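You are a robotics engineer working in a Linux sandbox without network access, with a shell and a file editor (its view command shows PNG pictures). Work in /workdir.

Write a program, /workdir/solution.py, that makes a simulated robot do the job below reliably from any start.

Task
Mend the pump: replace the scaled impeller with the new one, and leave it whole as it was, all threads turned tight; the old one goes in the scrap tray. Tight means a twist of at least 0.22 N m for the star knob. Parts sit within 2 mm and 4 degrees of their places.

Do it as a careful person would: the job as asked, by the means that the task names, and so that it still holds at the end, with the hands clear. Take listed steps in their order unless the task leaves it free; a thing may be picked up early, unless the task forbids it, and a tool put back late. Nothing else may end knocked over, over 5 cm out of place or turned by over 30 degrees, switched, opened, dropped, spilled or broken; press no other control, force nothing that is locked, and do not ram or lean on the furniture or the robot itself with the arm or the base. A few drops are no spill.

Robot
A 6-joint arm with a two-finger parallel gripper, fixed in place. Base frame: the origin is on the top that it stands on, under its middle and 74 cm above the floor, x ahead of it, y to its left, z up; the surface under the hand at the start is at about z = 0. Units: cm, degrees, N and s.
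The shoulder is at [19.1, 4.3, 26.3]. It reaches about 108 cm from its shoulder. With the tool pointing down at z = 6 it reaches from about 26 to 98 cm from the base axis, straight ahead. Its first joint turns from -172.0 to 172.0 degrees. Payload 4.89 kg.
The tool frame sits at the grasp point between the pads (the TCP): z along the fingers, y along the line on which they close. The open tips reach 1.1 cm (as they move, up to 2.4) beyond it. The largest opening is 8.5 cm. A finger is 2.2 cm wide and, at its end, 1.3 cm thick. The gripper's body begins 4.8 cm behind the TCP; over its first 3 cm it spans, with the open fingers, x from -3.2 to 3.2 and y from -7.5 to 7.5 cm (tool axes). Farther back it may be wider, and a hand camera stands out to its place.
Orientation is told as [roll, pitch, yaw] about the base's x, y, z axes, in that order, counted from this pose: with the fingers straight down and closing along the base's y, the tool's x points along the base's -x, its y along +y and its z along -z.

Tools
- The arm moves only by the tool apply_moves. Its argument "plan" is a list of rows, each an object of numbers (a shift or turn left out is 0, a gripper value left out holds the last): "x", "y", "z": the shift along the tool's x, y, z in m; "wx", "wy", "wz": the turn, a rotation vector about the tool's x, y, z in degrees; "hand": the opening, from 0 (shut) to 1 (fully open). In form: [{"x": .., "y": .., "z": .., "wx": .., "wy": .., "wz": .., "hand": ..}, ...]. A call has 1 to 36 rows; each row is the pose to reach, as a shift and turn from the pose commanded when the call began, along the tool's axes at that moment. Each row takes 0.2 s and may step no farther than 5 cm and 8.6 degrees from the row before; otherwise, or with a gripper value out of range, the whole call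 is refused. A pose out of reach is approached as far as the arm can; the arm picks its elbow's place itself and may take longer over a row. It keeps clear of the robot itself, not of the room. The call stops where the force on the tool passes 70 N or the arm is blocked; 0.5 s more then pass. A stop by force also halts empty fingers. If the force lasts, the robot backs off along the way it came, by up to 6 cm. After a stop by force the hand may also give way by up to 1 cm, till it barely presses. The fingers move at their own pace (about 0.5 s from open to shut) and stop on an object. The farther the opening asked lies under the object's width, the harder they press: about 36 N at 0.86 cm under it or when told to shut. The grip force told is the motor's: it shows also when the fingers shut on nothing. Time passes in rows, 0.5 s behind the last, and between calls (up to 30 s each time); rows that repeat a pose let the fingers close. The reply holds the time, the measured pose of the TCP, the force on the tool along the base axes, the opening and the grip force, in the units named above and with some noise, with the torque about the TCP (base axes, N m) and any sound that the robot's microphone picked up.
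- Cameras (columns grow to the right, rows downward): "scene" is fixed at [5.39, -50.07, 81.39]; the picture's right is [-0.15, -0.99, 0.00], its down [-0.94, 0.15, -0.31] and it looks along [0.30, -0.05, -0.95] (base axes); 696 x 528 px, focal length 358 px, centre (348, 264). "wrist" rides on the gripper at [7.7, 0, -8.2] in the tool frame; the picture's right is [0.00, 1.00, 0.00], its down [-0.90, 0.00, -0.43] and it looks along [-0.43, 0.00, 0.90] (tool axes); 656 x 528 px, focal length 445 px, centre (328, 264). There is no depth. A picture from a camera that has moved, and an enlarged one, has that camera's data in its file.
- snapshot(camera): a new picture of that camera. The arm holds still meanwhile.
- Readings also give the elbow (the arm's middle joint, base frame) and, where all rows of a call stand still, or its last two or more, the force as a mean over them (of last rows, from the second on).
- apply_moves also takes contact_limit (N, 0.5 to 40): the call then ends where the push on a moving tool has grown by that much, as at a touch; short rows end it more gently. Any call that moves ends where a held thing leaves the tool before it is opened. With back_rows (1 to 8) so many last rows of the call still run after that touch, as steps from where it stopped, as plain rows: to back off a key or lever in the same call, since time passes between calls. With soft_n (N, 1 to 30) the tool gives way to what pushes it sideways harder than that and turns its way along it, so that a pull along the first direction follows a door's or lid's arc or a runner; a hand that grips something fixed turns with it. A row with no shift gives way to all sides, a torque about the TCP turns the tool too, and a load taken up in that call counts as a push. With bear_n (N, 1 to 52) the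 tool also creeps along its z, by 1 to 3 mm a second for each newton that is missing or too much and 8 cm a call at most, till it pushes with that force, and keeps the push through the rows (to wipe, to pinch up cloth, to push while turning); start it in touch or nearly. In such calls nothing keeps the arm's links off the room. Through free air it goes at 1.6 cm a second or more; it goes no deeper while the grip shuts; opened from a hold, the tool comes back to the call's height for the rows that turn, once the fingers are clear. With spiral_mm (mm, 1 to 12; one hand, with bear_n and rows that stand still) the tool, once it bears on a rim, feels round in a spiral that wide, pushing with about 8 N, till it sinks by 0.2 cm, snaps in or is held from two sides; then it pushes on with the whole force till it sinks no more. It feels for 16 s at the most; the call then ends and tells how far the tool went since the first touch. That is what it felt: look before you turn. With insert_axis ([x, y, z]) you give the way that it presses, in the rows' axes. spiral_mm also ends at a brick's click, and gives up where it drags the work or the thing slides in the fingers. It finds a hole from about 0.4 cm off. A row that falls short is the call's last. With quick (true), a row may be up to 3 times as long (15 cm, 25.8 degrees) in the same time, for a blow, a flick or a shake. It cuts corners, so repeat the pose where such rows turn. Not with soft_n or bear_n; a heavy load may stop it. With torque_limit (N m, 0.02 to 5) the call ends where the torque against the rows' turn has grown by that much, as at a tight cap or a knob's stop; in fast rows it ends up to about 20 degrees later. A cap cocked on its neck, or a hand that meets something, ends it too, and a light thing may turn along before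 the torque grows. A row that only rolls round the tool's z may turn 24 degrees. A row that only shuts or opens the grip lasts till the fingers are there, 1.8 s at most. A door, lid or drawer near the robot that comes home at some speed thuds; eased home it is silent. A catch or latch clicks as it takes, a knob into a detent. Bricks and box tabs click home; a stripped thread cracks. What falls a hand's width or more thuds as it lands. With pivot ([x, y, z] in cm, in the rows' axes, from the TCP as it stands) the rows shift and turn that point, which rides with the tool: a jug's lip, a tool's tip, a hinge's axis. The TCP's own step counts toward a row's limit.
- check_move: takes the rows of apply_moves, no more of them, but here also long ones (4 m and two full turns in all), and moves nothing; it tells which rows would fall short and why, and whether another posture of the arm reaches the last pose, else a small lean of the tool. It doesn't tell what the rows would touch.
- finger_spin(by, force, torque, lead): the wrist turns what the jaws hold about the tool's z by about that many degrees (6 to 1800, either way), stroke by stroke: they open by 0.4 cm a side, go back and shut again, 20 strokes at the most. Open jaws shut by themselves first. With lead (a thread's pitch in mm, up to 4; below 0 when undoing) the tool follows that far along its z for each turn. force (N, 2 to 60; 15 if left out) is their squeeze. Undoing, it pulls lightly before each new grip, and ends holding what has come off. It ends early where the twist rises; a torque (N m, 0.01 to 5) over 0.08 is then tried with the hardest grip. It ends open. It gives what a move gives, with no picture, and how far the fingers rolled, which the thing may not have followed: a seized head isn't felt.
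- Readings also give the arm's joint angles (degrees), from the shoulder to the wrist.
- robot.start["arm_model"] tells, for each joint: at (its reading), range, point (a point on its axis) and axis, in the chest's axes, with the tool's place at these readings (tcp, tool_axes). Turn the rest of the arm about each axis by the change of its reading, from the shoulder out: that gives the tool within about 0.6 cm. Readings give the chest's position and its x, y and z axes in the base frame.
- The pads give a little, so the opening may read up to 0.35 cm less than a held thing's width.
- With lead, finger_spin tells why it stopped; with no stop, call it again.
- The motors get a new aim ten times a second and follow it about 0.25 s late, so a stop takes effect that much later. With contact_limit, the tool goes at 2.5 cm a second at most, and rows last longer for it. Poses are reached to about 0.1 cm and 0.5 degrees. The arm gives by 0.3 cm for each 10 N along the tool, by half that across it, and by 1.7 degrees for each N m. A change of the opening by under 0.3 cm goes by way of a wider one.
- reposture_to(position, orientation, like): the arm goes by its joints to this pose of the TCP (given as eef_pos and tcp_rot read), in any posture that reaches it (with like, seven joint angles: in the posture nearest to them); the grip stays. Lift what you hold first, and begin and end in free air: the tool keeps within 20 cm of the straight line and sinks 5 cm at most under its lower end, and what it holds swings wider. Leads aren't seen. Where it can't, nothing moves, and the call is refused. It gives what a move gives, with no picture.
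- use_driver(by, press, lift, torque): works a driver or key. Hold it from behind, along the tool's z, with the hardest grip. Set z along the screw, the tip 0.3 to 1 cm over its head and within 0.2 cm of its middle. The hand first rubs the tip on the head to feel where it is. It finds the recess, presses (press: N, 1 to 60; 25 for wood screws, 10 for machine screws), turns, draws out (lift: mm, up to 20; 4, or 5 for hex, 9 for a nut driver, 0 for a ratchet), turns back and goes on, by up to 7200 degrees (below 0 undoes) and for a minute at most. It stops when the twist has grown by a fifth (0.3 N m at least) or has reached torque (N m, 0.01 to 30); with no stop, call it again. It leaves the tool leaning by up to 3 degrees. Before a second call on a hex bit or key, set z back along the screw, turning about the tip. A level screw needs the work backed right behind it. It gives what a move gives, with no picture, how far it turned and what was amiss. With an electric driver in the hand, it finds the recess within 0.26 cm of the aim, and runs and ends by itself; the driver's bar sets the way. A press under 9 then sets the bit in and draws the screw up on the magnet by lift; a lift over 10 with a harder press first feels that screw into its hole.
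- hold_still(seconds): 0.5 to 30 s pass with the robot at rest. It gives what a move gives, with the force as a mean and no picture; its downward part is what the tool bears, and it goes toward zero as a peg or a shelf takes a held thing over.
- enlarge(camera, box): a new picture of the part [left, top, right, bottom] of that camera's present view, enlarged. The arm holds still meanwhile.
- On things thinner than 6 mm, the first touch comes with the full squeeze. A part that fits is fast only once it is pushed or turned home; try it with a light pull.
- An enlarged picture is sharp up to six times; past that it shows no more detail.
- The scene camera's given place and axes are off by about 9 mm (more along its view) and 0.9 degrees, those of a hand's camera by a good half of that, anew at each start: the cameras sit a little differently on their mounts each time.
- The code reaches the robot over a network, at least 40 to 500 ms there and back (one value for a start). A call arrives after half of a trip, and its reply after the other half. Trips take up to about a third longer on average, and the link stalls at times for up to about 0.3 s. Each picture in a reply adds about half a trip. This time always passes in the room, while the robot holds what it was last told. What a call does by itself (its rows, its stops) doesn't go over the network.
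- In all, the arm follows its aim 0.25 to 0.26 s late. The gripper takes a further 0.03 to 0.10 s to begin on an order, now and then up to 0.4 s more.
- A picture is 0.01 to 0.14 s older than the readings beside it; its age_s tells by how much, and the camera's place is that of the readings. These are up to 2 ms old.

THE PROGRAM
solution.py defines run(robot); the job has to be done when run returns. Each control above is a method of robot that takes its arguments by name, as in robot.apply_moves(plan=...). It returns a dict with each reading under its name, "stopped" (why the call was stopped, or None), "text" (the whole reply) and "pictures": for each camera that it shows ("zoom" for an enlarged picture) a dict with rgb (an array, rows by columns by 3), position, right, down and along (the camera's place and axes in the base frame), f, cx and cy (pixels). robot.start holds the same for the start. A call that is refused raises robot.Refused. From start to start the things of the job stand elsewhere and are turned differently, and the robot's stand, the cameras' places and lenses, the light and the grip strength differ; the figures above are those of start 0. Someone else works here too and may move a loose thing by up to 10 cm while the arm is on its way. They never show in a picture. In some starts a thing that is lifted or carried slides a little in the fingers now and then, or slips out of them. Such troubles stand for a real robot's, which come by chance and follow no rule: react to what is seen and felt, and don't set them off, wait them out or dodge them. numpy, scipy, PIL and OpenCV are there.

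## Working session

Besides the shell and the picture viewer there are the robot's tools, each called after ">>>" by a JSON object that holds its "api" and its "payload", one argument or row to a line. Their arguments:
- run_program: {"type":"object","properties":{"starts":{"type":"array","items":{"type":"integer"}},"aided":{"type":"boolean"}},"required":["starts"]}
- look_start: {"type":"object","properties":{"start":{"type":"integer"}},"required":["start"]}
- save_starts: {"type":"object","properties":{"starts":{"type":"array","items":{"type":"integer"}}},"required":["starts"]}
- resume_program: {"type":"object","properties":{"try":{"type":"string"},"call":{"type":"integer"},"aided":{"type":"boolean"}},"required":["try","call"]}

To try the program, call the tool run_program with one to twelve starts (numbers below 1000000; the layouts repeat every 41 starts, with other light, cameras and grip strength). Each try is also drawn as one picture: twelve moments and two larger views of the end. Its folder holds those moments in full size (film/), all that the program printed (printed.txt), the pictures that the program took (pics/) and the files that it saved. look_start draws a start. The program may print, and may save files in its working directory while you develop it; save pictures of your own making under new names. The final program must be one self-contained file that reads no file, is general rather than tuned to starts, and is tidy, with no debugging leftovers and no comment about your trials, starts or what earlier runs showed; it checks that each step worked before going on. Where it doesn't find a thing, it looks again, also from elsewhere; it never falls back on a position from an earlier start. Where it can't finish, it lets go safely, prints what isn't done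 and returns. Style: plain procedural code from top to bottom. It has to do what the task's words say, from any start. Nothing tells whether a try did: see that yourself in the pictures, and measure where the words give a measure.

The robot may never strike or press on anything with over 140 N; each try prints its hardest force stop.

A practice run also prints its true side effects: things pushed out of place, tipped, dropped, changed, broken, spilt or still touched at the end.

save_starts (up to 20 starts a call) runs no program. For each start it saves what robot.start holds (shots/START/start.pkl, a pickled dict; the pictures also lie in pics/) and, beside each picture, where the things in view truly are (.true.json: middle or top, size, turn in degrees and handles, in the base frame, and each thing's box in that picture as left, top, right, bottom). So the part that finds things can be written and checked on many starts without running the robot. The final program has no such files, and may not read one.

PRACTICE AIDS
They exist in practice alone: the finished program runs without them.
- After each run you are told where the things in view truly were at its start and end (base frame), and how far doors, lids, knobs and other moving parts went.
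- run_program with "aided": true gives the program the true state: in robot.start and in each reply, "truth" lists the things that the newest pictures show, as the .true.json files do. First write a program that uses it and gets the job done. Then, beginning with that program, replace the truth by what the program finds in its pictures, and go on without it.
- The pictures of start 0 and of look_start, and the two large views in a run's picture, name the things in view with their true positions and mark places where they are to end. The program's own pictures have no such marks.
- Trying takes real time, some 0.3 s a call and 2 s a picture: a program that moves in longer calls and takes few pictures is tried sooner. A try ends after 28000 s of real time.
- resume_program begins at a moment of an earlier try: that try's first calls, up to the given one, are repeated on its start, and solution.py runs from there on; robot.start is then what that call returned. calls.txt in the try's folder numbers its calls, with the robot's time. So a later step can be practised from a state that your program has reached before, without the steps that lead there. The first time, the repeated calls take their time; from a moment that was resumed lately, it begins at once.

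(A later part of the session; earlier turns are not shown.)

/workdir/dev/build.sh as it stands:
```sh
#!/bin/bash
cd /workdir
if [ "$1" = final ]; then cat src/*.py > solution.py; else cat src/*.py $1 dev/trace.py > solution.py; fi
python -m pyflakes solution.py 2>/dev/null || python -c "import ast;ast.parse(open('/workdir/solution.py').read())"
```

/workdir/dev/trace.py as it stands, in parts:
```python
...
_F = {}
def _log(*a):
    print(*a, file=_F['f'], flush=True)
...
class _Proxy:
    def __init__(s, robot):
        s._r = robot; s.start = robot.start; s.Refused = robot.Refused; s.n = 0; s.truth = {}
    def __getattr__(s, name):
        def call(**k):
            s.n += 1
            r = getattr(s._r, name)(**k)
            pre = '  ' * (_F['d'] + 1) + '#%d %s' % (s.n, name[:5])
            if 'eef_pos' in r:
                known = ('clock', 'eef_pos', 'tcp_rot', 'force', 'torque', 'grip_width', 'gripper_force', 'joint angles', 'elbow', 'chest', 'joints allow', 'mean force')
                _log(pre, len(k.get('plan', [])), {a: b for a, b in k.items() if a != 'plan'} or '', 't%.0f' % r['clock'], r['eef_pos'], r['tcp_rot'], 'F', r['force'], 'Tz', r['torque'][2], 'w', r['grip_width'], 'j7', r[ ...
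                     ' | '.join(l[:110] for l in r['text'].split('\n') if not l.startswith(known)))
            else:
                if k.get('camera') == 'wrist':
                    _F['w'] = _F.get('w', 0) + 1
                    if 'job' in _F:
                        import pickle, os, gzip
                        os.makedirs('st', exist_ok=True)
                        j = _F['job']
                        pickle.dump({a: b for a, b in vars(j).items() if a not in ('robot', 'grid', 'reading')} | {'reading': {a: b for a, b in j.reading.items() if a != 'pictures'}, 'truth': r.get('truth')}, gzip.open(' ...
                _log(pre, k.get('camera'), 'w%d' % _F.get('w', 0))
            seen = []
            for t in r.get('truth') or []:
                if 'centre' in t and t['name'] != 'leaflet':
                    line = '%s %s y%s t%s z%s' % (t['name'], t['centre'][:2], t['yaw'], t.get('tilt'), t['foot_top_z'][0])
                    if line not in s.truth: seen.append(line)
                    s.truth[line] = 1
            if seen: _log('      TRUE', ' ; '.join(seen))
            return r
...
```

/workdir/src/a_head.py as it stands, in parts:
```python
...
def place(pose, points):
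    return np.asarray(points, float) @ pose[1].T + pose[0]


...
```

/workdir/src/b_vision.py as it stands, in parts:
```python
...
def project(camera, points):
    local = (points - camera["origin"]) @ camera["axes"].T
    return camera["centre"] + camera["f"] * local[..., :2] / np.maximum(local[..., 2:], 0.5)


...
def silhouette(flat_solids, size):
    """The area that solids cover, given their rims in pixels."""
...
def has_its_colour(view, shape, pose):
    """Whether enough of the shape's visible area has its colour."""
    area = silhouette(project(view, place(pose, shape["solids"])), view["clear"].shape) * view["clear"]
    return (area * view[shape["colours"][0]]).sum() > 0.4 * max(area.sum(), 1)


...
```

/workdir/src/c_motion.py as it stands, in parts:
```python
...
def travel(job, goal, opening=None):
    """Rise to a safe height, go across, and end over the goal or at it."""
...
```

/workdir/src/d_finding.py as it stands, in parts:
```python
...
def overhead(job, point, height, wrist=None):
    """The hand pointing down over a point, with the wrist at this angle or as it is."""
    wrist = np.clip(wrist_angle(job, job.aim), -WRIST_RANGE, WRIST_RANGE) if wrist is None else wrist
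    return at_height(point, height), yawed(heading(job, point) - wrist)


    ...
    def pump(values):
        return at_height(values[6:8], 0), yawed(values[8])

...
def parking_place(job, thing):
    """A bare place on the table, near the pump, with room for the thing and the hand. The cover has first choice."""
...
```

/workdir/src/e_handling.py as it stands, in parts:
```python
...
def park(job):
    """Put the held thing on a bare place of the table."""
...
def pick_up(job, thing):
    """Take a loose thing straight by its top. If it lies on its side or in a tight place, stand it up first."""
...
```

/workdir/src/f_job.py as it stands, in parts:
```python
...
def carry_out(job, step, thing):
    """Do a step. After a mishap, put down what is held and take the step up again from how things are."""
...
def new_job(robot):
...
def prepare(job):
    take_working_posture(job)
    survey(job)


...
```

View /workdir/dev/a.png

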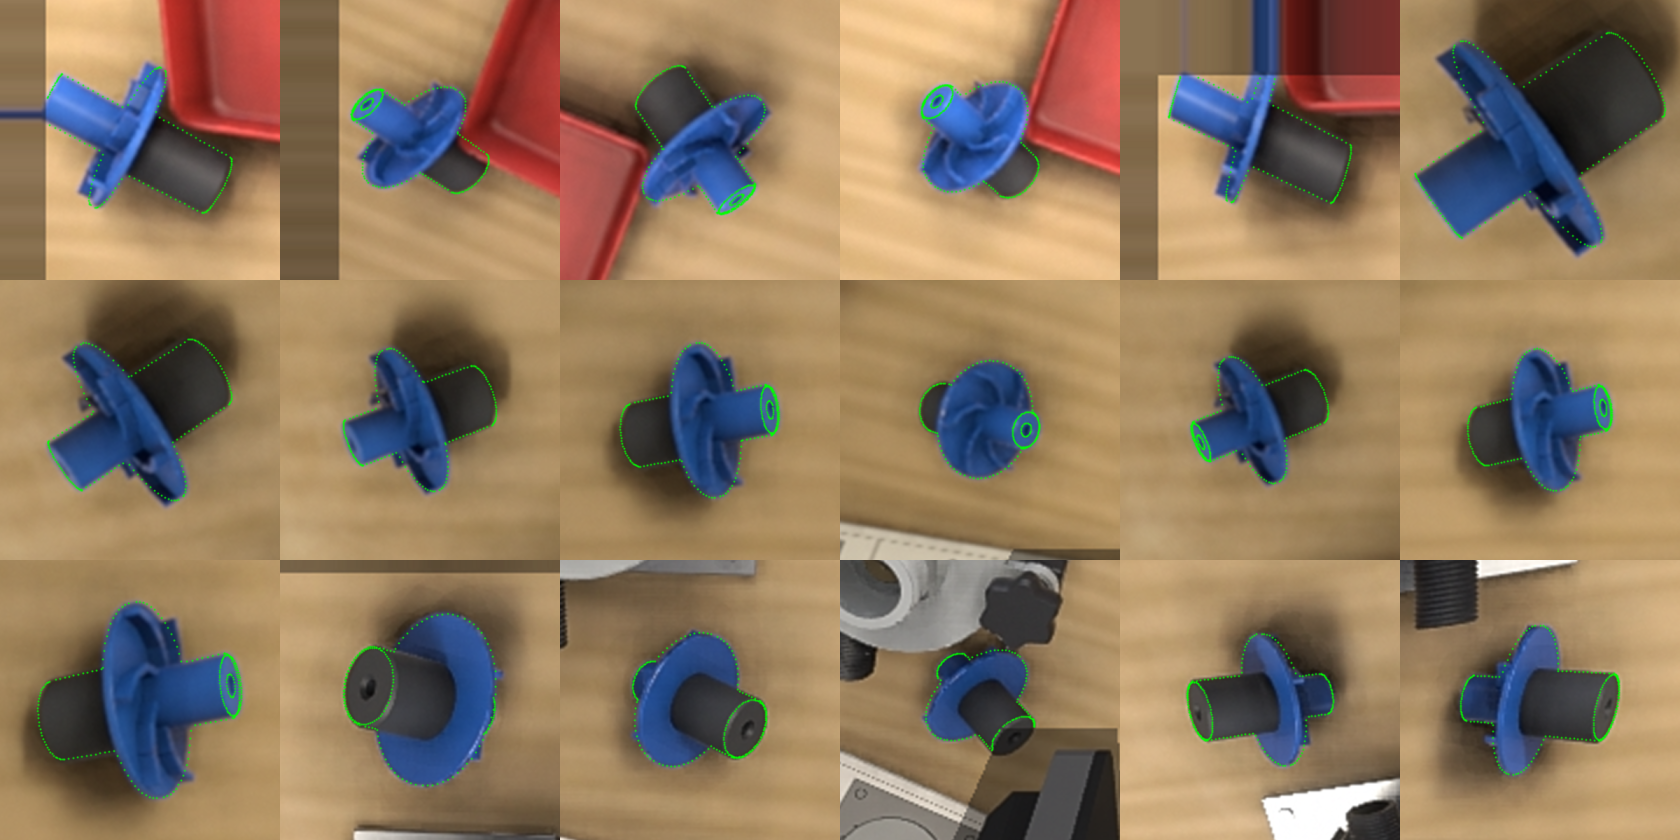

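```bash
cd /workdir && python - <<'E'
p='src/b_vision.py'; s=open(p).read()
s=s.replace('''    """Whether enough of the shape's visible area has its colour."""
    area = silhouette(project(view, place(pose, shape["solids"])), view["clear"].shape) * view["clear"]
    return (area * view[shape["colours"][0]]).sum() > 0.4 * max(area.sum(), 1)
''','''    """Whether enough of the shape's visible area has its colours."""
    area = silhouette(project(view, place(pose, shape["solids"])), view["clear"].shape) * view["clear"]
    shares = [(area * view[colour]).sum() / max(area.sum(), 1) for colour in shape["colours"]]
    return shares[0] > 0.22 and sum(shares) > 0.45
''')
open(p,'w').write(s)
p='dev/trace.py'; s=open(p).read()
s=s.replace("""            s.n += 1
""","""            s.n += 1
            j = _F.get('job')
            if name == 'apply_moves' and j is not None and 'DROP' in globals():
                if j.held is None: s.count = None
                elif not all('hand' in row for row in k['plan']):
                    if s.count is None: s.count = DROP(j)
                    n = len(k['plan'])
                    if s.count < n and 'bear_n' not in k:
                        i = int(s.count); plan = [dict(r) for r in k['plan'][:i + 3]]
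                        while len(plan) < i + 5: plan.append(dict(plan[-1]))
                        plan[i]['hand'] = (j.width + 1.0) / 8.5; plan[i + 4]['hand'] = 0.0
                        plan += [dict(plan[-1]), dict(plan[-1])]
                        k = dict(plan=plan[:36]); _log('INJECT', j.held.shape['name'], 'row', i, 'of', n); s.count = 1e9
                    s.count -= n
""")
s=s.replace("s.n = 0;","s.n = 0; s.count = None;")
open(p,'w').write(s)
E
cat > dev/x4.py <<'E'

_rng = None
def DROP(job):
    if not getattr(job, 'arm', False): return 1e9
    job.arm = False
    return _rng.uniform(5, 30)
def run(robot):
    global _rng
    _rng = np.random.default_rng(int(abs(sum(robot.start['eef_pos'])) * 1000))
    job = new_job(robot); prepare(job)
    job.renewed = True
    def cycle(job, thing):
        pick_up(job, thing)
        if job.todo:
            job.todo = False; job.arm = True
            import sys
            job.robot.count = None
        travel(job, overhead(job, (job.pump[0] + parking_place(job, thing) * 3) / 4, 20))
        park(job)
    for i in range(4):
        job.todo = True
        _log('CYCLE', i)
        carry_out(job, cycle, job.new)
E
sed -i "s/        def call(\*\*k):/        def call(**k):/" dev/trace.py; dev/build.sh dev/x4.py
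```

```text
(no output)
```

>>> {"api": "run_program", "payload": {
  "starts": [0,50,54,70],
  "aided": true
}}

```text
start 0: the program ran to its end; ended at 359 s after 208 calls; force stops 0; side effects: pump impeller was dropped, not set down; picture: runs/016_start0/film.png
truly, at the start (base frame, cm): new impeller middle [15.7, -74.1, 3.5], turned 5.0 degrees; pump cover middle [30.5, -65.0, 13.1], turned 90.0 degrees; star knob middle [30.5, -71.6, 13.4], turned 90.0 degrees; star knob middle [30.5, -58.4, 13.4], turned 90.0 degrees; scaled impeller middle [30.5, -65.0, 9.4], turned 90.0 degrees; pump scrap top [30.6, -47.4, 0.4], turned 173.0 degrees; scrap tray middle [30.6, -47.4, 1.8], turned 173.0 degrees
truly, at the end (base frame, cm): new impeller middle [11.4, -65.0, 3.5], turned -15.0 degrees; pump cover middle [30.5, -65.0, 13.1], turned 90.0 degrees; star knob middle [30.5, -71.6, 13.4], turned 90.0 degrees; star knob middle [30.5, -58.4, 13.4], turned 90.0 degrees; scaled impeller middle [30.5, -65.0, 9.4], turned 90.0 degrees; pump scrap top [30.6, -47.4, 0.4], turned 173.0 degrees; leaflet middle [-9.4, -57.4, 13.3], turned 89.0 degrees; scrap tray middle [30.6, -47.4, 1.8], turned 173.0 degrees

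start 50: the program ran to its end; ended at 494 s after 268 calls; force stops 0; side effects: none; picture: runs/016_start50/film.png
truly, at the start (base frame, cm): new impeller middle [72.5, 7.7, 3.5], turned 144.0 degrees; pump cover middle [50.0, 20.5, 13.1], turned 180.0 degrees; star knob middle [56.6, 20.5, 13.3], turned 180.0 degrees; star knob middle [43.4, 20.5, 13.3], turned 180.0 degrees; pump scrap top [30.0, 23.1, 0.4], turned -147.0 degrees; scrap tray middle [30.0, 23.1, 1.8], turned -147.0 degrees
truly, at the end (base frame, cm): new impeller middle [69.0, 20.5, 3.5], turned 83.0 degrees; pump cover middle [50.0, 20.5, 13.1], turned 180.0 degrees; star knob middle [56.6, 20.5, 13.3], turned 180.0 degrees; star knob middle [43.4, 20.5, 13.3], turned 180.0 degrees; pump scrap top [30.0, 23.1, 0.4], turned -147.0 degrees; scrap tray middle [30.0, 23.1, 1.8], turned -147.0 degrees; leaflet middle [39.6, -11.2, 13.3], turned -178.0 degrees

start 54: the program ran to its end; ended at 338 s after 201 calls; force stops 0; side effects: none; picture: runs/016_start54/film.png
truly, at the start (base frame, cm): new impeller middle [83.5, 14.4, 3.5], turned 103.0 degrees; pump cover middle [55.0, 25.5, 13.1], turned -180.0 degrees; star knob middle [61.6, 25.5, 13.3], turned -180.0 degrees; star knob middle [48.4, 25.5, 13.3], turned -180.0 degrees; scaled impeller middle [55.0, 25.5, 9.4], turned 180.0 degrees; pump scrap top [38.6, 17.1, 0.4], turned 170.0 degrees; leaflet middle [45.3, -4.1, 13.3], turned 175.0 degrees; scrap tray middle [38.6, 17.1, 1.8], turned 170.0 degrees
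truly, at the end (base frame, cm): new impeller middle [67.9, 11.5, 3.5], turned -155.0 degrees; pump cover middle [55.0, 25.5, 13.1], turned -180.0 degrees; star knob middle [61.6, 25.5, 13.3], turned -180.0 degrees; star knob middle [48.4, 25.5, 13.3], turned -180.0 degrees; pump scrap top [38.6, 17.1, 0.4], turned 170.0 degrees; leaflet middle [45.8, -10.3, 13.3], turned 161.0 degrees; scrap tray middle [38.6, 17.1, 1.8], turned 170.0 degrees

start 70: the program ran to its end; ended at 434 s after 261 calls; force stops 0; side effects: none; picture: runs/016_start70/film.png
truly, at the start (base frame, cm): new impeller middle [53.4, -53.6, 3.5], turned -103.0 degrees; pump cover middle [39.3, -45.6, 13.1], turned 135.0 degrees; star knob middle [43.9, -50.3, 13.3], turned 135.0 degrees; star knob middle [34.6, -40.9, 13.3], turned 135.0 degrees; scaled impeller middle [39.3, -45.6, 9.4], turned 135.0 degrees; pump scrap top [15.1, -35.6, 0.4], turned 113.0 degrees; scrap tray middle [15.1, -35.6, 1.8], turned 113.0 degrees; leaflet middle [25.4, -76.9, 13.3], turned 150.0 degrees
truly, at the end (base frame, cm): new impeller middle [39.4, -64.4, 3.5], turned 133.0 degrees; pump cover middle [39.3, -45.6, 13.1], turned 135.0 degrees; star knob middle [34.6, -40.9, 13.3], turned 135.0 degrees; pump scrap top [15.1, -35.6, 0.4], turned 113.0 degrees; leaflet middle [25.2, -77.0, 13.3], turned 151.0 degrees; scrap tray middle [15.1, -35.6, 1.8], turned 113.0 degrees
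```

```bash
cd /workdir && wc -l src/* dev/*.py dev/build.sh dev/L && cat dev/build.sh dev/L && ls runs | tail -8
```

```text
  189 src/a_head.py
  265 src/b_vision.py
  186 src/c_motion.py
  229 src/d_finding.py
  192 src/e_handling.py
  207 src/f_job.py
   61 dev/base.py
   44 dev/geo.py
   23 dev/lib.py
    9 dev/mont.py
   10 dev/showlog.py
   26 dev/stats.py
    8 dev/t1.py
   14 dev/t10.py
   15 dev/t2.py
   11 dev/t3.py
   10 dev/t4.py
   12 dev/t5.py
   19 dev/t6.py
   13 dev/t7.py
   15 dev/t8.py
   21 dev/t9.py
  101 dev/trace.py
   13 dev/util.py
   18 dev/vis0.py
   52 dev/x1.py
   25 dev/x2.py
   29 dev/x3.py
   23 dev/x4.py
    4 dev/build.sh
    4 dev/L
 1848 total
#!/bin/bash
cd /workdir
if [ "$1" = final ]; then cat src/*.py > solution.py; else cat src/*.py $1 dev/trace.py > solution.py; fi
python -m pyflakes solution.py 2>/dev/null || python -c "import ast;ast.parse(open('/workdir/solution.py').read())"
#!/bin/bash
# L run [from-pattern] [n] [width]: condensed log
f=/workdir/runs/$1/log.txt
grep -v "^ *File\|^    [a-z~^]\|snaps\|<search_upright\|<marks" $f | sed -e 's/^ *//; s/contact_limit/cl/; s/stopped in row/STOP/; s/the force on the tool changed by as much.*/touch/; s/, / /g; s/ apply / /' | awk -v p="$2" 'p==""||f||$0~p{f=1;print}' | head -${3:-60} | cut -c1-${4:-170}
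015_start54
015_start55
015_start70
015_start74
016_start0
016_start50
016_start54
016_start70
```

```bash
cd /workdir && cat src/a_head.py src/b_vision.py
```

```text
"""Mend the spa pump: take it apart, swap the impeller, and build it up again.

Lengths are in cm and angles in degrees. A pose is a pair (position, rotation matrix).
The hand's frame lies at the TCP and is level with the base frame when the fingers point down:
they close along its y, and the camera stands out towards its -x.
"""
from types import SimpleNamespace

import cv2
import numpy as np
from scipy.ndimage import distance_transform_edt
from scipy.optimize import least_squares
from scipy.spatial.transform import Rotation

UP = np.array([0.0, 0.0, 1.0])
LEVEL = np.eye(3)


# ---------------------------------------------------------------- geometry

def turn(vector):
    return Rotation.from_rotvec(vector, degrees=True).as_matrix()


def turn_of(rotation):
    return Rotation.from_matrix(rotation).as_rotvec(degrees=True)


def yawed(angle):
    return turn([0, 0, angle])


def yaw_of(rotation):
    """How far a frame is turned about the vertical, apart from its lean."""
    return np.degrees(np.arctan2(rotation[1, 0] - rotation[0, 1], rotation[0, 0] + rotation[1, 1]))


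def tilt_of(rotation):
    return np.degrees(np.arccos(np.clip(rotation[2, 2], -1, 1)))


def angle_between(first, second):
    return np.linalg.norm(turn_of(first.T @ second))


def unit(vector):
    return vector / max(np.linalg.norm(vector), 1e-9)


def wrap(angle, period=360):
    return (angle + period / 2) % period - period / 2


def ramp(values, low, high):
    return np.clip((values - low) / (high - low), 0, 1).astype(np.float32)


def at_height(point, z):
    return np.array([point[0], point[1], z], float)


def apart(a, b):
    """Level distance between points."""
    return np.linalg.norm(np.asarray(a)[..., :2] - np.asarray(b)[..., :2], axis=-1)


def place(pose, points):
    return np.asarray(points, float) @ pose[1].T + pose[0]


def compose(first, second):
    return place(first, second[0]), first[1] @ second[1]


def inverse(pose):
    return -pose[0] @ pose[1], pose[1].T


def raised(pose, height):
    return pose[0] + height * UP, pose[1]


def backed(pose, distance):
    """A pose drawn back along its own z."""
    return place(pose, distance * UP), pose[1]


def box_corners(xs, ys, zs):
    return np.array([[x, y, z] for x in xs for y in ys for z in zs], float)


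# ---------------------------------------------------------------- the things

def rim(z, radius, x=0.0, lobes=0.0, count=72):
    angle = np.arange(count) * 2 * np.pi / count
    radius = radius * (1 + lobes * np.cos(6 * angle))
    return np.c_[x + radius * np.sin(angle), radius * np.cos(angle), np.full(count, z)]


def drum(low, high, radius, x=0.0, lobes=0.0):
    return [rim(low, radius, x, lobes), rim(high, radius, x, lobes)]


def oblong(z, length, width):
    ring = rim(z, 1.0)
    ring[:, :2] *= [length / 2, width / 2] / np.linalg.norm(ring[:, :2], 40, axis=1, keepdims=True)
    return ring


# Each shape stands on z = 0.
#   solids: pairs of rims that make up its outline; lines: rims that show on its top or its foot;
#   bulk: upright cylinders (x, y, radius, low, high) that it fills; repeat: the turn after which it looks the same;
#   rests: the tilts at which it can lie; hold: the height of the TCP when it is taken straight from above;
#   grips: where else it can be taken (height, width, and the slants of the hand against its axis).
KNOB = dict(
    name="star knob", colours=["dark"], height=2.7, radius=1.9, repeat=60, width=3.5, hold=2.8,
    solids=np.array([drum(0, 1.55, 0.93), drum(1.55, 2.45, 1.73, lobes=0.09),
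                     [rim(2.45, 1.73, lobes=0.09), rim(2.7, 1.54, lobes=0.09)]]),
    lines=[rim(2.7, 1.54, lobes=0.09), rim(0, 0.9, count=36)],
    bulk=[(0, 0, 0.95, 0, 1.55), (0, 0, 1.8, 1.55, 2.7)], rests=(0, 62, 90, 180),
    grips=[(2.1, 3.6, (-30, -15, 15, 30, 45, 60, 75, 90, 105)), (-0.1, 1.85, (135, 145, 180))])
COVER = dict(
    name="cover", colours=["grey"], height=5.0, radius=7.8, repeat=180, width=4.45, hold=4.6,
    solids=np.array([drum(0, 0.7, 4.0), drum(0.7, 1.3, 5.3), drum(1.3, 4.85, 2.25)]
                    + [drum(0.7, 1.4, radius, side * x) for side in (-1, 1) for radius, x in ((0.9, 5.5), (1.2, 6.6))]),
    lines=[rim(5.0, 1.6), rim(5.0, 2.1), rim(1.4, 0.38, 6.6, count=24), rim(1.4, 0.38, -6.6, count=24)],
    bulk=[(0, 0, 5.3, 0, 1.3), (0, 0, 2.25, 1.3, 5), (-6.6, 0, 1.3, 0.7, 1.4), (6.6, 0, 1.3, 0.7, 1.4)], rests=(0,),
    grips=[(3.9, 4.45, (-30, -15, 15, 30))])
IMPELLER = dict(
    name="new impeller", colours=["blue", "dark"], height=7.0, radius=3.5, repeat=0, width=2.2, hold=7.4,
    solids=np.array([drum(0, 3.8, 1.5), drum(3.85, 4.0, 3.47), drum(4.0, 6.9, 1.1)]),
    lines=[rim(7.0, 1.02), rim(7.0, 0.39, count=24), rim(0, 1.45)],
    bulk=[(0, 0, 1.5, 0, 3.8), (0, 0, 3.5, 3.8, 4.7), (0, 0, 1.1, 4.7, 7)], rests=(0, 62, 130),
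    grips=[(6.5, 2.2, (-30, -15, 15, 30, 45, 60, 75)), (1.5, 3.0, (85, 100, 115, 130, 145, 160, 180))])
SCALED = dict(IMPELLER, name="scaled impeller", colours=["tan", "dark"])
TRAY = dict(
    name="scrap tray", colours=["red"], height=3.5, radius=8.5, repeat=180,
    solids=np.array([[oblong(0, 12.8, 10.8), oblong(0.5, 13.8, 11.8)], [oblong(0.5, 13.8, 11.8), oblong(3.3, 13.8, 11.8)]]),
    lines=[], bulk=[(x, y, 0.4, 0, 3.5) for x, y, _ in oblong(0, 13.4, 11.4)[::2]], rests=(0,))
BARE_COVER = dict(COVER, solids=COVER["solids"][1:3], lines=COVER["lines"][:2])
TRAY_FLOOR, TRAY_INSIDE = 0.4, (6.7, 5.7)

# The pump: the height of each part's foot when it is in place, its studs, and the bulk of its body.
IMPELLER_SEAT, COVER_SEAT, KNOB_SEAT = 5.9, 10.6, 12.0
STUD_X, STUD_TOP, PUMP_DECK, PUMP_TOP, PUMP_RADIUS = 6.6, 13.0, 11.3, 15.6, 9.5
THREAD_START, PITCH, TIGHT = 12.6, 1.0, 0.35
PUMP_BULK = ([(0, 0, 5.3, 0, 9.6)] + [(x, y, 0.6, 9.6, PUMP_DECK) for x, y, _ in rim(0, 4.7, count=24)]
             + [(x, 0, radius, 9.5, top) for x in (-STUD_X, STUD_X) for radius, top in ((1.6, PUMP_DECK), (0.3, STUD_TOP))]
             + [(0, y, 1.3, 9, PUMP_DECK) for y in (-7.8, -6, 6, 7.8)])

# The hand: the tool's axes and the camera in the hand's frame, and how far it may lean.
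TOOL_AXES = np.diag([-1.0, 1.0, -1.0])
CAMERA_AT = np.array([-7.7, 0.0, 8.3])
CAMERA_AXES = np.array([[0, 1, 0], [0.9026, 0, 0.4305], [0.4305, 0, -0.9026]])
WIDEST, MOST_LEAN, APPROACH = 8.5, 55, 10

# The arm: from shoulder to wrist, from wrist to TCP, how far that lies beside the arm's plane, and how far it may turn.
ARM_LENGTH, HAND_LENGTH, WRIST_OFFSET, WRIST_RANGE = 81.7, 24.2, 13.3, 160

# The share of an outline that has to lie on edges for a thing to count as seen, and for there to be no doubt.
PUMP_MATCH, PART_MATCH, SURE_MATCH = 0.45, 0.5, 0.7


def tip_reach(opening):
    """How far the finger tips reach beyond the TCP at this opening."""
    return np.sqrt(5.7 ** 2 - (opening / 2 - 0.63) ** 2) - 3.3


def middle(shape, pose):
    return place(pose, shape["height"] / 2 * UP)


def lowest(shape, pose):
    return place(pose, shape["solids"])[..., 2].min()


def resting(shape, rotation, point):
    """The pose in which a shape, so turned, has its middle over a point and its lowest part at that point's height."""
    pose = (np.zeros(3), rotation)
    return point - at_height(middle(shape, pose), lowest(shape, pose)), rotation


def distance_to(bulk, pose, points):
    """How far each point lies outside a bulk; below 0 inside it."""
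    x, y, radius, low, high = np.array(bulk).T
    local = place(inverse(pose), points)[..., None]
    beside = np.hypot(local[..., 0, :] - x, local[..., 1, :] - y) - radius
    beyond = np.maximum(low - local[..., 2, :], local[..., 2, :] - high)
    return np.where(np.minimum(beside, beyond) > 0, np.hypot(beside, beyond), np.maximum(beside, beyond)).min(-1)


# ---------------------------------------------------------------- pictures

def colour_maps(rgb):
    """How much each pixel looks like each material. The wooden top serves as the colour reference."""
    logs = np.log(cv2.GaussianBlur(rgb.astype(np.float32), (0, 0), 0.8) + 6)
    warm, yellow, light = logs[..., 0] - logs[..., 1], logs[..., 1] - logs[..., 2], logs[..., 1]
    wood = (warm > 0.04) & (warm < 0.34) & (yellow > 0.22) & (yellow < 0.48) & (light > 4.3)
    if wood.mean() > 0.02:
        warm = warm - np.median(warm[wood]) + 0.17
        yellow = yellow - np.median(yellow[wood]) + 0.30
    light = light - (np.median(light[wood]) if wood.mean() > 0.02 else 5.0)
    neutral = ramp(warm + yellow, 0.36, 0.22) * ramp(warm + yellow, -0.3, -0.15)
    woody = ramp(abs(warm - 0.18), 0.14, 0.09) * ramp(yellow, 0.15, 0.22)
    black = ramp(light, -1.1, -1.5) * ramp(warm, 0.5, 0.3) * ramp(warm + yellow, -0.5, -0.3)
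    return dict(wood=woody * ramp(light, -1.0, -0.7),
                tan=ramp(warm, 0.4, 0.3) * ramp(yellow, 0.12, 0.22) * ramp(light, -0.1, -0.35),
                grey=neutral * ramp(light, -0.65, -0.3),
                dark=np.maximum(neutral * ramp(light, -0.03, -0.28), black),
                blue=ramp(warm + yellow, -0.25, -0.45) * ramp(warm, -0.03, -0.1),
                red=ramp(warm, 0.42, 0.6))


def camera_of(picture, mount):
    """The camera's place and axes, corrected by a shift and a turn in its own frame."""
    u, _, v = np.linalg.svd(np.array([picture["right"], picture["down"], picture["along"]], float))
    axes = u @ v
    return dict(origin=np.asarray(picture["position"], float) + mount[:3] @ axes, axes=turn(mount[3:]) @ axes,
                f=picture["f"], centre=np.array([picture["cx"], picture["cy"]]) - 0.5)


def project(camera, points):
    local = (points - camera["origin"]) @ camera["axes"].T
    return camera["centre"] + camera["f"] * local[..., :2] / np.maximum(local[..., 2:], 0.5)


def hide(view, points):
    """Leave out of a view what lies behind these points."""
    pixels = np.clip(project(view, points.reshape(-1, 3)), -4000, 4000)
    cv2.fillConvexPoly(view["clear"], cv2.convexHull(pixels.round().astype(np.int32)), 0)


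def view_of(picture, mount=np.zeros(6), opening=None):
    """A picture made ready for measuring. With an opening it is the hand's, and the fingers are left out."""
    rgb = np.asarray(picture["rgb"])
    view = dict(camera_of(picture, mount), **colour_maps(rgb), picture=picture,
                smooth=cv2.GaussianBlur(rgb.astype(np.float32), (0, 0), 0.6), clear=np.zeros(rgb.shape[:2], np.float32))
    view["clear"][3:-3, 3:-3] = 1
    if opening is not None:
        given = camera_of(picture, np.zeros(6))
        rotation = given["axes"].T @ CAMERA_AXES
        view["hand"] = (given["origin"] - rotation @ CAMERA_AT, rotation)
        tip, inner = -tip_reach(opening), opening / 2
        for side in (-1, 1):
            finger = box_corners((-1.15, 1.15), side * np.array([inner - 0.08, inner + 1.4]), (tip - 0.1, tip + 5.0))
            link = box_corners((-1.5, 1.5), side * np.array([inner + 0.2, inner + 3.9]), (tip + 4.1, 4.5))
            hide(view, place(view["hand"], finger))
            hide(view, place(view["hand"], link))
    return view


def sample(image, pixels):
    """Values of an image at (column, row) positions; 0 outside of it."""
    flat = np.asarray(pixels, np.float32).reshape(len(pixels), -1, 2)
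    values = cv2.remap(image, flat[..., 0], flat[..., 1], cv2.INTER_LINEAR, borderMode=cv2.BORDER_CONSTANT)
    return values.reshape(pixels.shape[:-1] + image.shape[2:])


def silhouette(flat_solids, size):
    """The area that solids cover, given their rims in pixels."""
    mask = np.zeros(size, np.uint8)
    for low, high in np.round(np.clip(flat_solids, -4000, 4000) * 16).astype(np.int32):
        for cap in (low, high):
            cv2.fillPoly(mask, [cap], 1, shift=4)
        for quad in np.stack([low, np.roll(low, 3, 0), np.roll(high, 3, 0), high], 1)[::3]:
            cv2.fillConvexPoly(mask, quad, 1, shift=4)
    return mask.astype(np.float32)


# ---------------------------------------------------------------- fine fit on edges

def outline(view, shape, pose):
    """Points of the shape (in its own frame) that show as edges, with their normals in the picture."""
    mask = silhouette(project(view, place(pose, shape["solids"])), view["clear"].shape)
    eye = place(inverse(pose), view["origin"])
    points, tangents = [], []
    for low, high in shape["solids"]:
        along = np.roll(low, -1, 0) - np.roll(low, 1, 0)
        facing = (np.cross(high - low, along) * (eye - low)).sum(1) > 0
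        for ring, cap_facing in ((low, eye[2] < low[0, 2]), (high, eye[2] > high[0, 2])):
            points.append(ring[facing != cap_facing])
            tangents.append(along[facing != cap_facing])
        for i in np.flatnonzero(facing != np.roll(facing, 1)):
            shares = np.linspace(0, 1, int((high[0, 2] - low[0, 2]) / 0.2) + 2)[1:-1, None]
            points.append(low[i] + shares * (high[i] - low[i]))
            tangents.append(np.tile(high[i] - low[i], (len(shares), 1)))
    contour = sum(map(len, points))
    for ring in shape["lines"]:
        if (eye[2] - ring[0, 2]) * (1 if ring[0, 2] else -1) > 0.3 * np.linalg.norm(eye - ring.mean(0)):
            points.append(ring)
            tangents.append(np.roll(ring, -1, 0) - np.roll(ring, 1, 0))
    points, tangents = np.vstack(points), np.vstack(tangents)
    pixels = project(view, place(pose, points))
    along = project(view, place(pose, points + 0.01 * tangents)) - pixels
    normals = np.c_[-along[:, 1], along[:, 0]] / np.maximum(np.linalg.norm(along, axis=1, keepdims=True), 1e-9)
    covered = np.minimum(sample(mask, pixels + 2 * normals), sample(mask, pixels - 2 * normals)) > 0.5
    keep = (~covered | (np.arange(len(points)) >= contour)) & (sample(view["clear"], pixels) > 0.9)
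    return points[keep], normals[keep]


def edges_near(view, pixels, normals, reach):
    """The best edge within reach pixels along each normal, and whether there is one."""
    steps = np.arange(-reach - 1.0, reach + 1.1, 0.5)
    across = pixels[:, None] + steps[:, None] * normals[:, None]
    along = np.c_[normals[:, 1], -normals[:, 0]][:, None]
    profile = sum(sample(view["smooth"], across + k * along) for k in (-1, 0, 1)) / 3
    slope = np.linalg.norm(profile[:, 2:] - profile[:, :-2], axis=2) / np.sqrt(profile[:, 1:-1].mean(2) + 20)
    before, here, after = slope[:, :-2], slope[:, 1:-1], slope[:, 2:]
    strength = (here >= before) * (here > after) * here * (sample(view["clear"], across[:, 2:-2]) > 0.9)
    best = (np.sqrt(strength) * np.exp(-0.5 * (steps[2:-2] / reach) ** 2)).argmax(1)
    a, b, c, found = (values[np.arange(len(pixels)), best] for values in (before, here, after, strength))
    offset = steps[2:-2][best] + np.clip(0.25 * (a - c) / np.minimum(a - 2 * b + c, -1e-6), -0.5, 0.5)
    return pixels + offset[:, None] * normals, found > 0.35


def nudged(pose, shape, change):
    """A pose after a shift and a turn about the shape's upper middle."""
    pivot = place(pose, [0, 0, 0.7 * shape["height"]])
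    rotation = turn(change[3:])
    return pivot + change[:3] + rotation @ (pose[0] - pivot), rotation @ pose[1]


def fit(view, shape, pose, freedom, reaches=(10, 7, 5, 3, 2, 2)):
    """Refine a pose on the picture's edges; freedom tells how far it may be off along and about each base axis.

    Gives the share of the outline that lies on edges, and the pose."""
    change, stiffness, quality = np.zeros(6), np.asarray(freedom, float) ** -2, 0.0
    for reach in reaches:
        points, normals = outline(view, shape, nudged(pose, shape, change))
        if len(points) < 25:
            return 0.0, pose

        def pixels(values):
            return project(view, place(nudged(pose, shape, values), points))

        targets, found = edges_near(view, pixels(change), normals, reach)
        here = pixels(change)
        slopes = np.array([((pixels(change + step) - here) * normals).sum(1) for step in 0.01 * np.eye(6)]).T / 0.01
        for scale in (reach / 2, reach / 3, reach / 4):
            misses = ((targets - pixels(change)) * normals).sum(1)
            weighted = slopes.T * found / (1 + (misses / scale) ** 2) / (2 + reach)
            change += np.linalg.solve(weighted @ slopes + np.diag(stiffness), weighted @ misses - stiffness * change)
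        quality = np.mean(found & (abs(((targets - pixels(change)) * normals).sum(1)) < 1.0))
    return quality, nudged(pose, shape, change)


def best_of(results):
    """The best of several (quality, pose)."""
    return max(results, key=lambda result: result[0], default=(0.0, None))


def fit_resting(view, shape, pose, slack=1.0, lift=0.2, tip=0.1):
    """Fit a shape that may be off by slack sideways, by lift in height and by tip in tilt. A knob may have any spin."""
    freedom = (slack, slack, lift, tip, tip, 20 if shape["repeat"] or tilt_of(pose[1]) > 10 else 0.1)
    return best_of(fit(view, shape, (pose[0], pose[1] @ yawed(spin)), freedom)
                   for spin in ((0, 20, 40) if shape["repeat"] == 60 else (0,)))


def has_its_colour(view, shape, pose):
    """Whether enough of the shape's visible area has its colours."""
    area = silhouette(project(view, place(pose, shape["solids"])), view["clear"].shape) * view["clear"]
    shares = [(area * view[colour]).sum() / max(area.sum(), 1) for colour in shape["colours"]]
    return shares[0] > 0.22 and sum(shares) > 0.45


# ---------------------------------------------------------------- coarse search on a level grid

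def level_grid(centre, radius, cell):
    steps = np.arange(-round(radius / cell), round(radius / cell) + 1) * cell
    x, y = np.meshgrid(centre[0] + steps, centre[1] + steps)
    return np.dstack([x, y, np.zeros_like(x)])


def plan_of(view, colour, grid, z):
    """A colour map laid flat on the level z, where the picture shows that level at all, and z."""
    pixels = project(view, grid + z * UP)
    seen = sample(view["clear"], pixels)
    return sample(colour, pixels) * seen, seen, z


def match(view, plan, solids, centre, cell):
    """For each cell of a plan: how well solids, shifted there from the centre, fill that colour and stand out."""
    rays = solids - view["origin"]
    flat = (view["origin"] + rays * (plan[2] - view["origin"][2]) / rays[..., 2:] - centre)[..., :2] / cell
    band = max(1, round(0.8 / cell))
    half = int(min(np.abs(flat).max(), 20 / cell)) + band + 2
    inside = silhouette(flat + half, (2 * half + 1, 2 * half + 1))
    around = cv2.dilate(inside, cv2.getStructuringElement(cv2.MORPH_ELLIPSE, (2 * band + 1,) * 2)) - inside
    means = []
    for kernel in (inside, around):
        colour, seen = (cv2.filter2D(layer, -1, kernel / max(kernel.sum(), 1), borderType=cv2.BORDER_CONSTANT)
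                        for layer in plan[:2])
        means.append(colour / np.maximum(seen, 0.7))
    return means[0] - 0.7 * means[1]


def peaks(scores, rotations, grid, z, count, spacing):
    """The best (score, pose) that lie well apart, from one map of scores for each rotation."""
    score, found = scores.max(0), []
    for _ in range(count):
        row, column = np.unravel_index(score.argmax(), score.shape)
        found.append((score[row, column], (at_height(grid[row, column], z), rotations[scores[:, row, column].argmax()])))
        score[apart(grid, grid[row, column]) < spacing] = -9
    return found


def search_pump(view, centre, radius, cell, count=1):
    """Likely poses of the cover on the whole pump: grey between two dark knobs, with wood around."""
    grid = level_grid(centre, radius + 14, cell)
    grey, dark = plan_of(view, view["grey"], grid, 12.5), plan_of(view, view["dark"], grid, 14.2)
    wood, seen = (cv2.blur(layer, (round(24 / cell),) * 2) for layer in plan_of(view, view["wood"], grid, 6.0)[:2])
    rotations, scores = [yawed(yaw) for yaw in range(0, 180, 6)], []
    for rotation in rotations:
        pose = (at_height(centre, COVER_SEAT), rotation)
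        cover = match(view, grey, place(pose, COVER["solids"]), pose[0], cell)
        knobs = [match(view, dark, place(pose, [drum(2.9, 4.1, 1.7, x)]), pose[0], cell) for x in (-STUD_X, STUD_X)]
        scores.append(np.minimum.reduce([cover + 0.1] + knobs) + (cover + sum(knobs)) / 3)
    scores = np.array(scores) * ramp(wood / np.maximum(seen, 0.3), 0.1, 0.35) * (apart(grid, centre) <= radius)
    return peaks(scores, rotations, grid, COVER_SEAT, count, 10)


def search_lying(view, shape, colour, tilt, centre, radius, count=1):
    """Likely poses of a shape that rests at this tilt near the centre, at the centre's height."""
    cell = max(0.2, shape["radius"] / 20, radius / 100)
    grid = level_grid(centre, radius + 2 * shape["radius"], cell)
    plan = plan_of(view, colour, grid, centre[2] + 0.55 * shape["height"])
    yaws = range(0, 360, 15) if 0 < tilt < 180 else range(0, 180, 6) if shape["repeat"] == 180 else [0]
    rotations = [yawed(yaw) @ turn([0, tilt, 0]) for yaw in yaws]
    scores = np.array([match(view, plan, place(resting(shape, rotation, centre), shape["solids"]), centre, cell)
                       for rotation in rotations]) * (apart(grid, centre) <= radius)
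    return [resting(shape, rotation, point)
            for score, (point, rotation) in peaks(scores, rotations, grid, centre[2], count, shape["radius"]) if score > 0.25]


def search_shape(view, shape, centre, radius, tilts, lift):
    """The (quality, pose) of all that looks like this shape near the centre, resting within about lift of its height."""
    own, found = view[shape["colours"][0]], []
    whole = (own + np.maximum.reduce([view[colour] for colour in shape["colours"]])) / 2
    for patch in search_lying(view, shape, own, 0, centre, radius, 4):
        for tilt in tilts:
            for guess in search_lying(view, shape, whole, tilt, patch[0], 3):
                quality, pose = fit_resting(view, shape, guess, 1, lift, 15 * lift if lift > 0.5 or 0 < tilt < 180 else 0.1)
                if abs(lowest(shape, pose) - centre[2]) < 3.5 * lift and has_its_colour(view, shape, pose):
                    found.append((quality, pose))
    return found


def pump_marks(view, pose):
    """The quality and the top's middle of the cover and of each knob, near a pose of the whole pump."""
    fits = [fit(view, BARE_COVER, pose, (1, 1, 0.7, 0.1, 0.1, 0.1))]
    fits += [fit_resting(view, KNOB, (place((fits[0][1][0], pose[1]), [x, 0, KNOB_SEAT - COVER_SEAT]), LEVEL), 1, 0.3)
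             for x in (-STUD_X, STUD_X)]
    return ([quality for quality, _ in fits],
            np.array([place(found, shape["height"] * UP) for (_, found), shape in zip(fits, (COVER, KNOB, KNOB))]))
```

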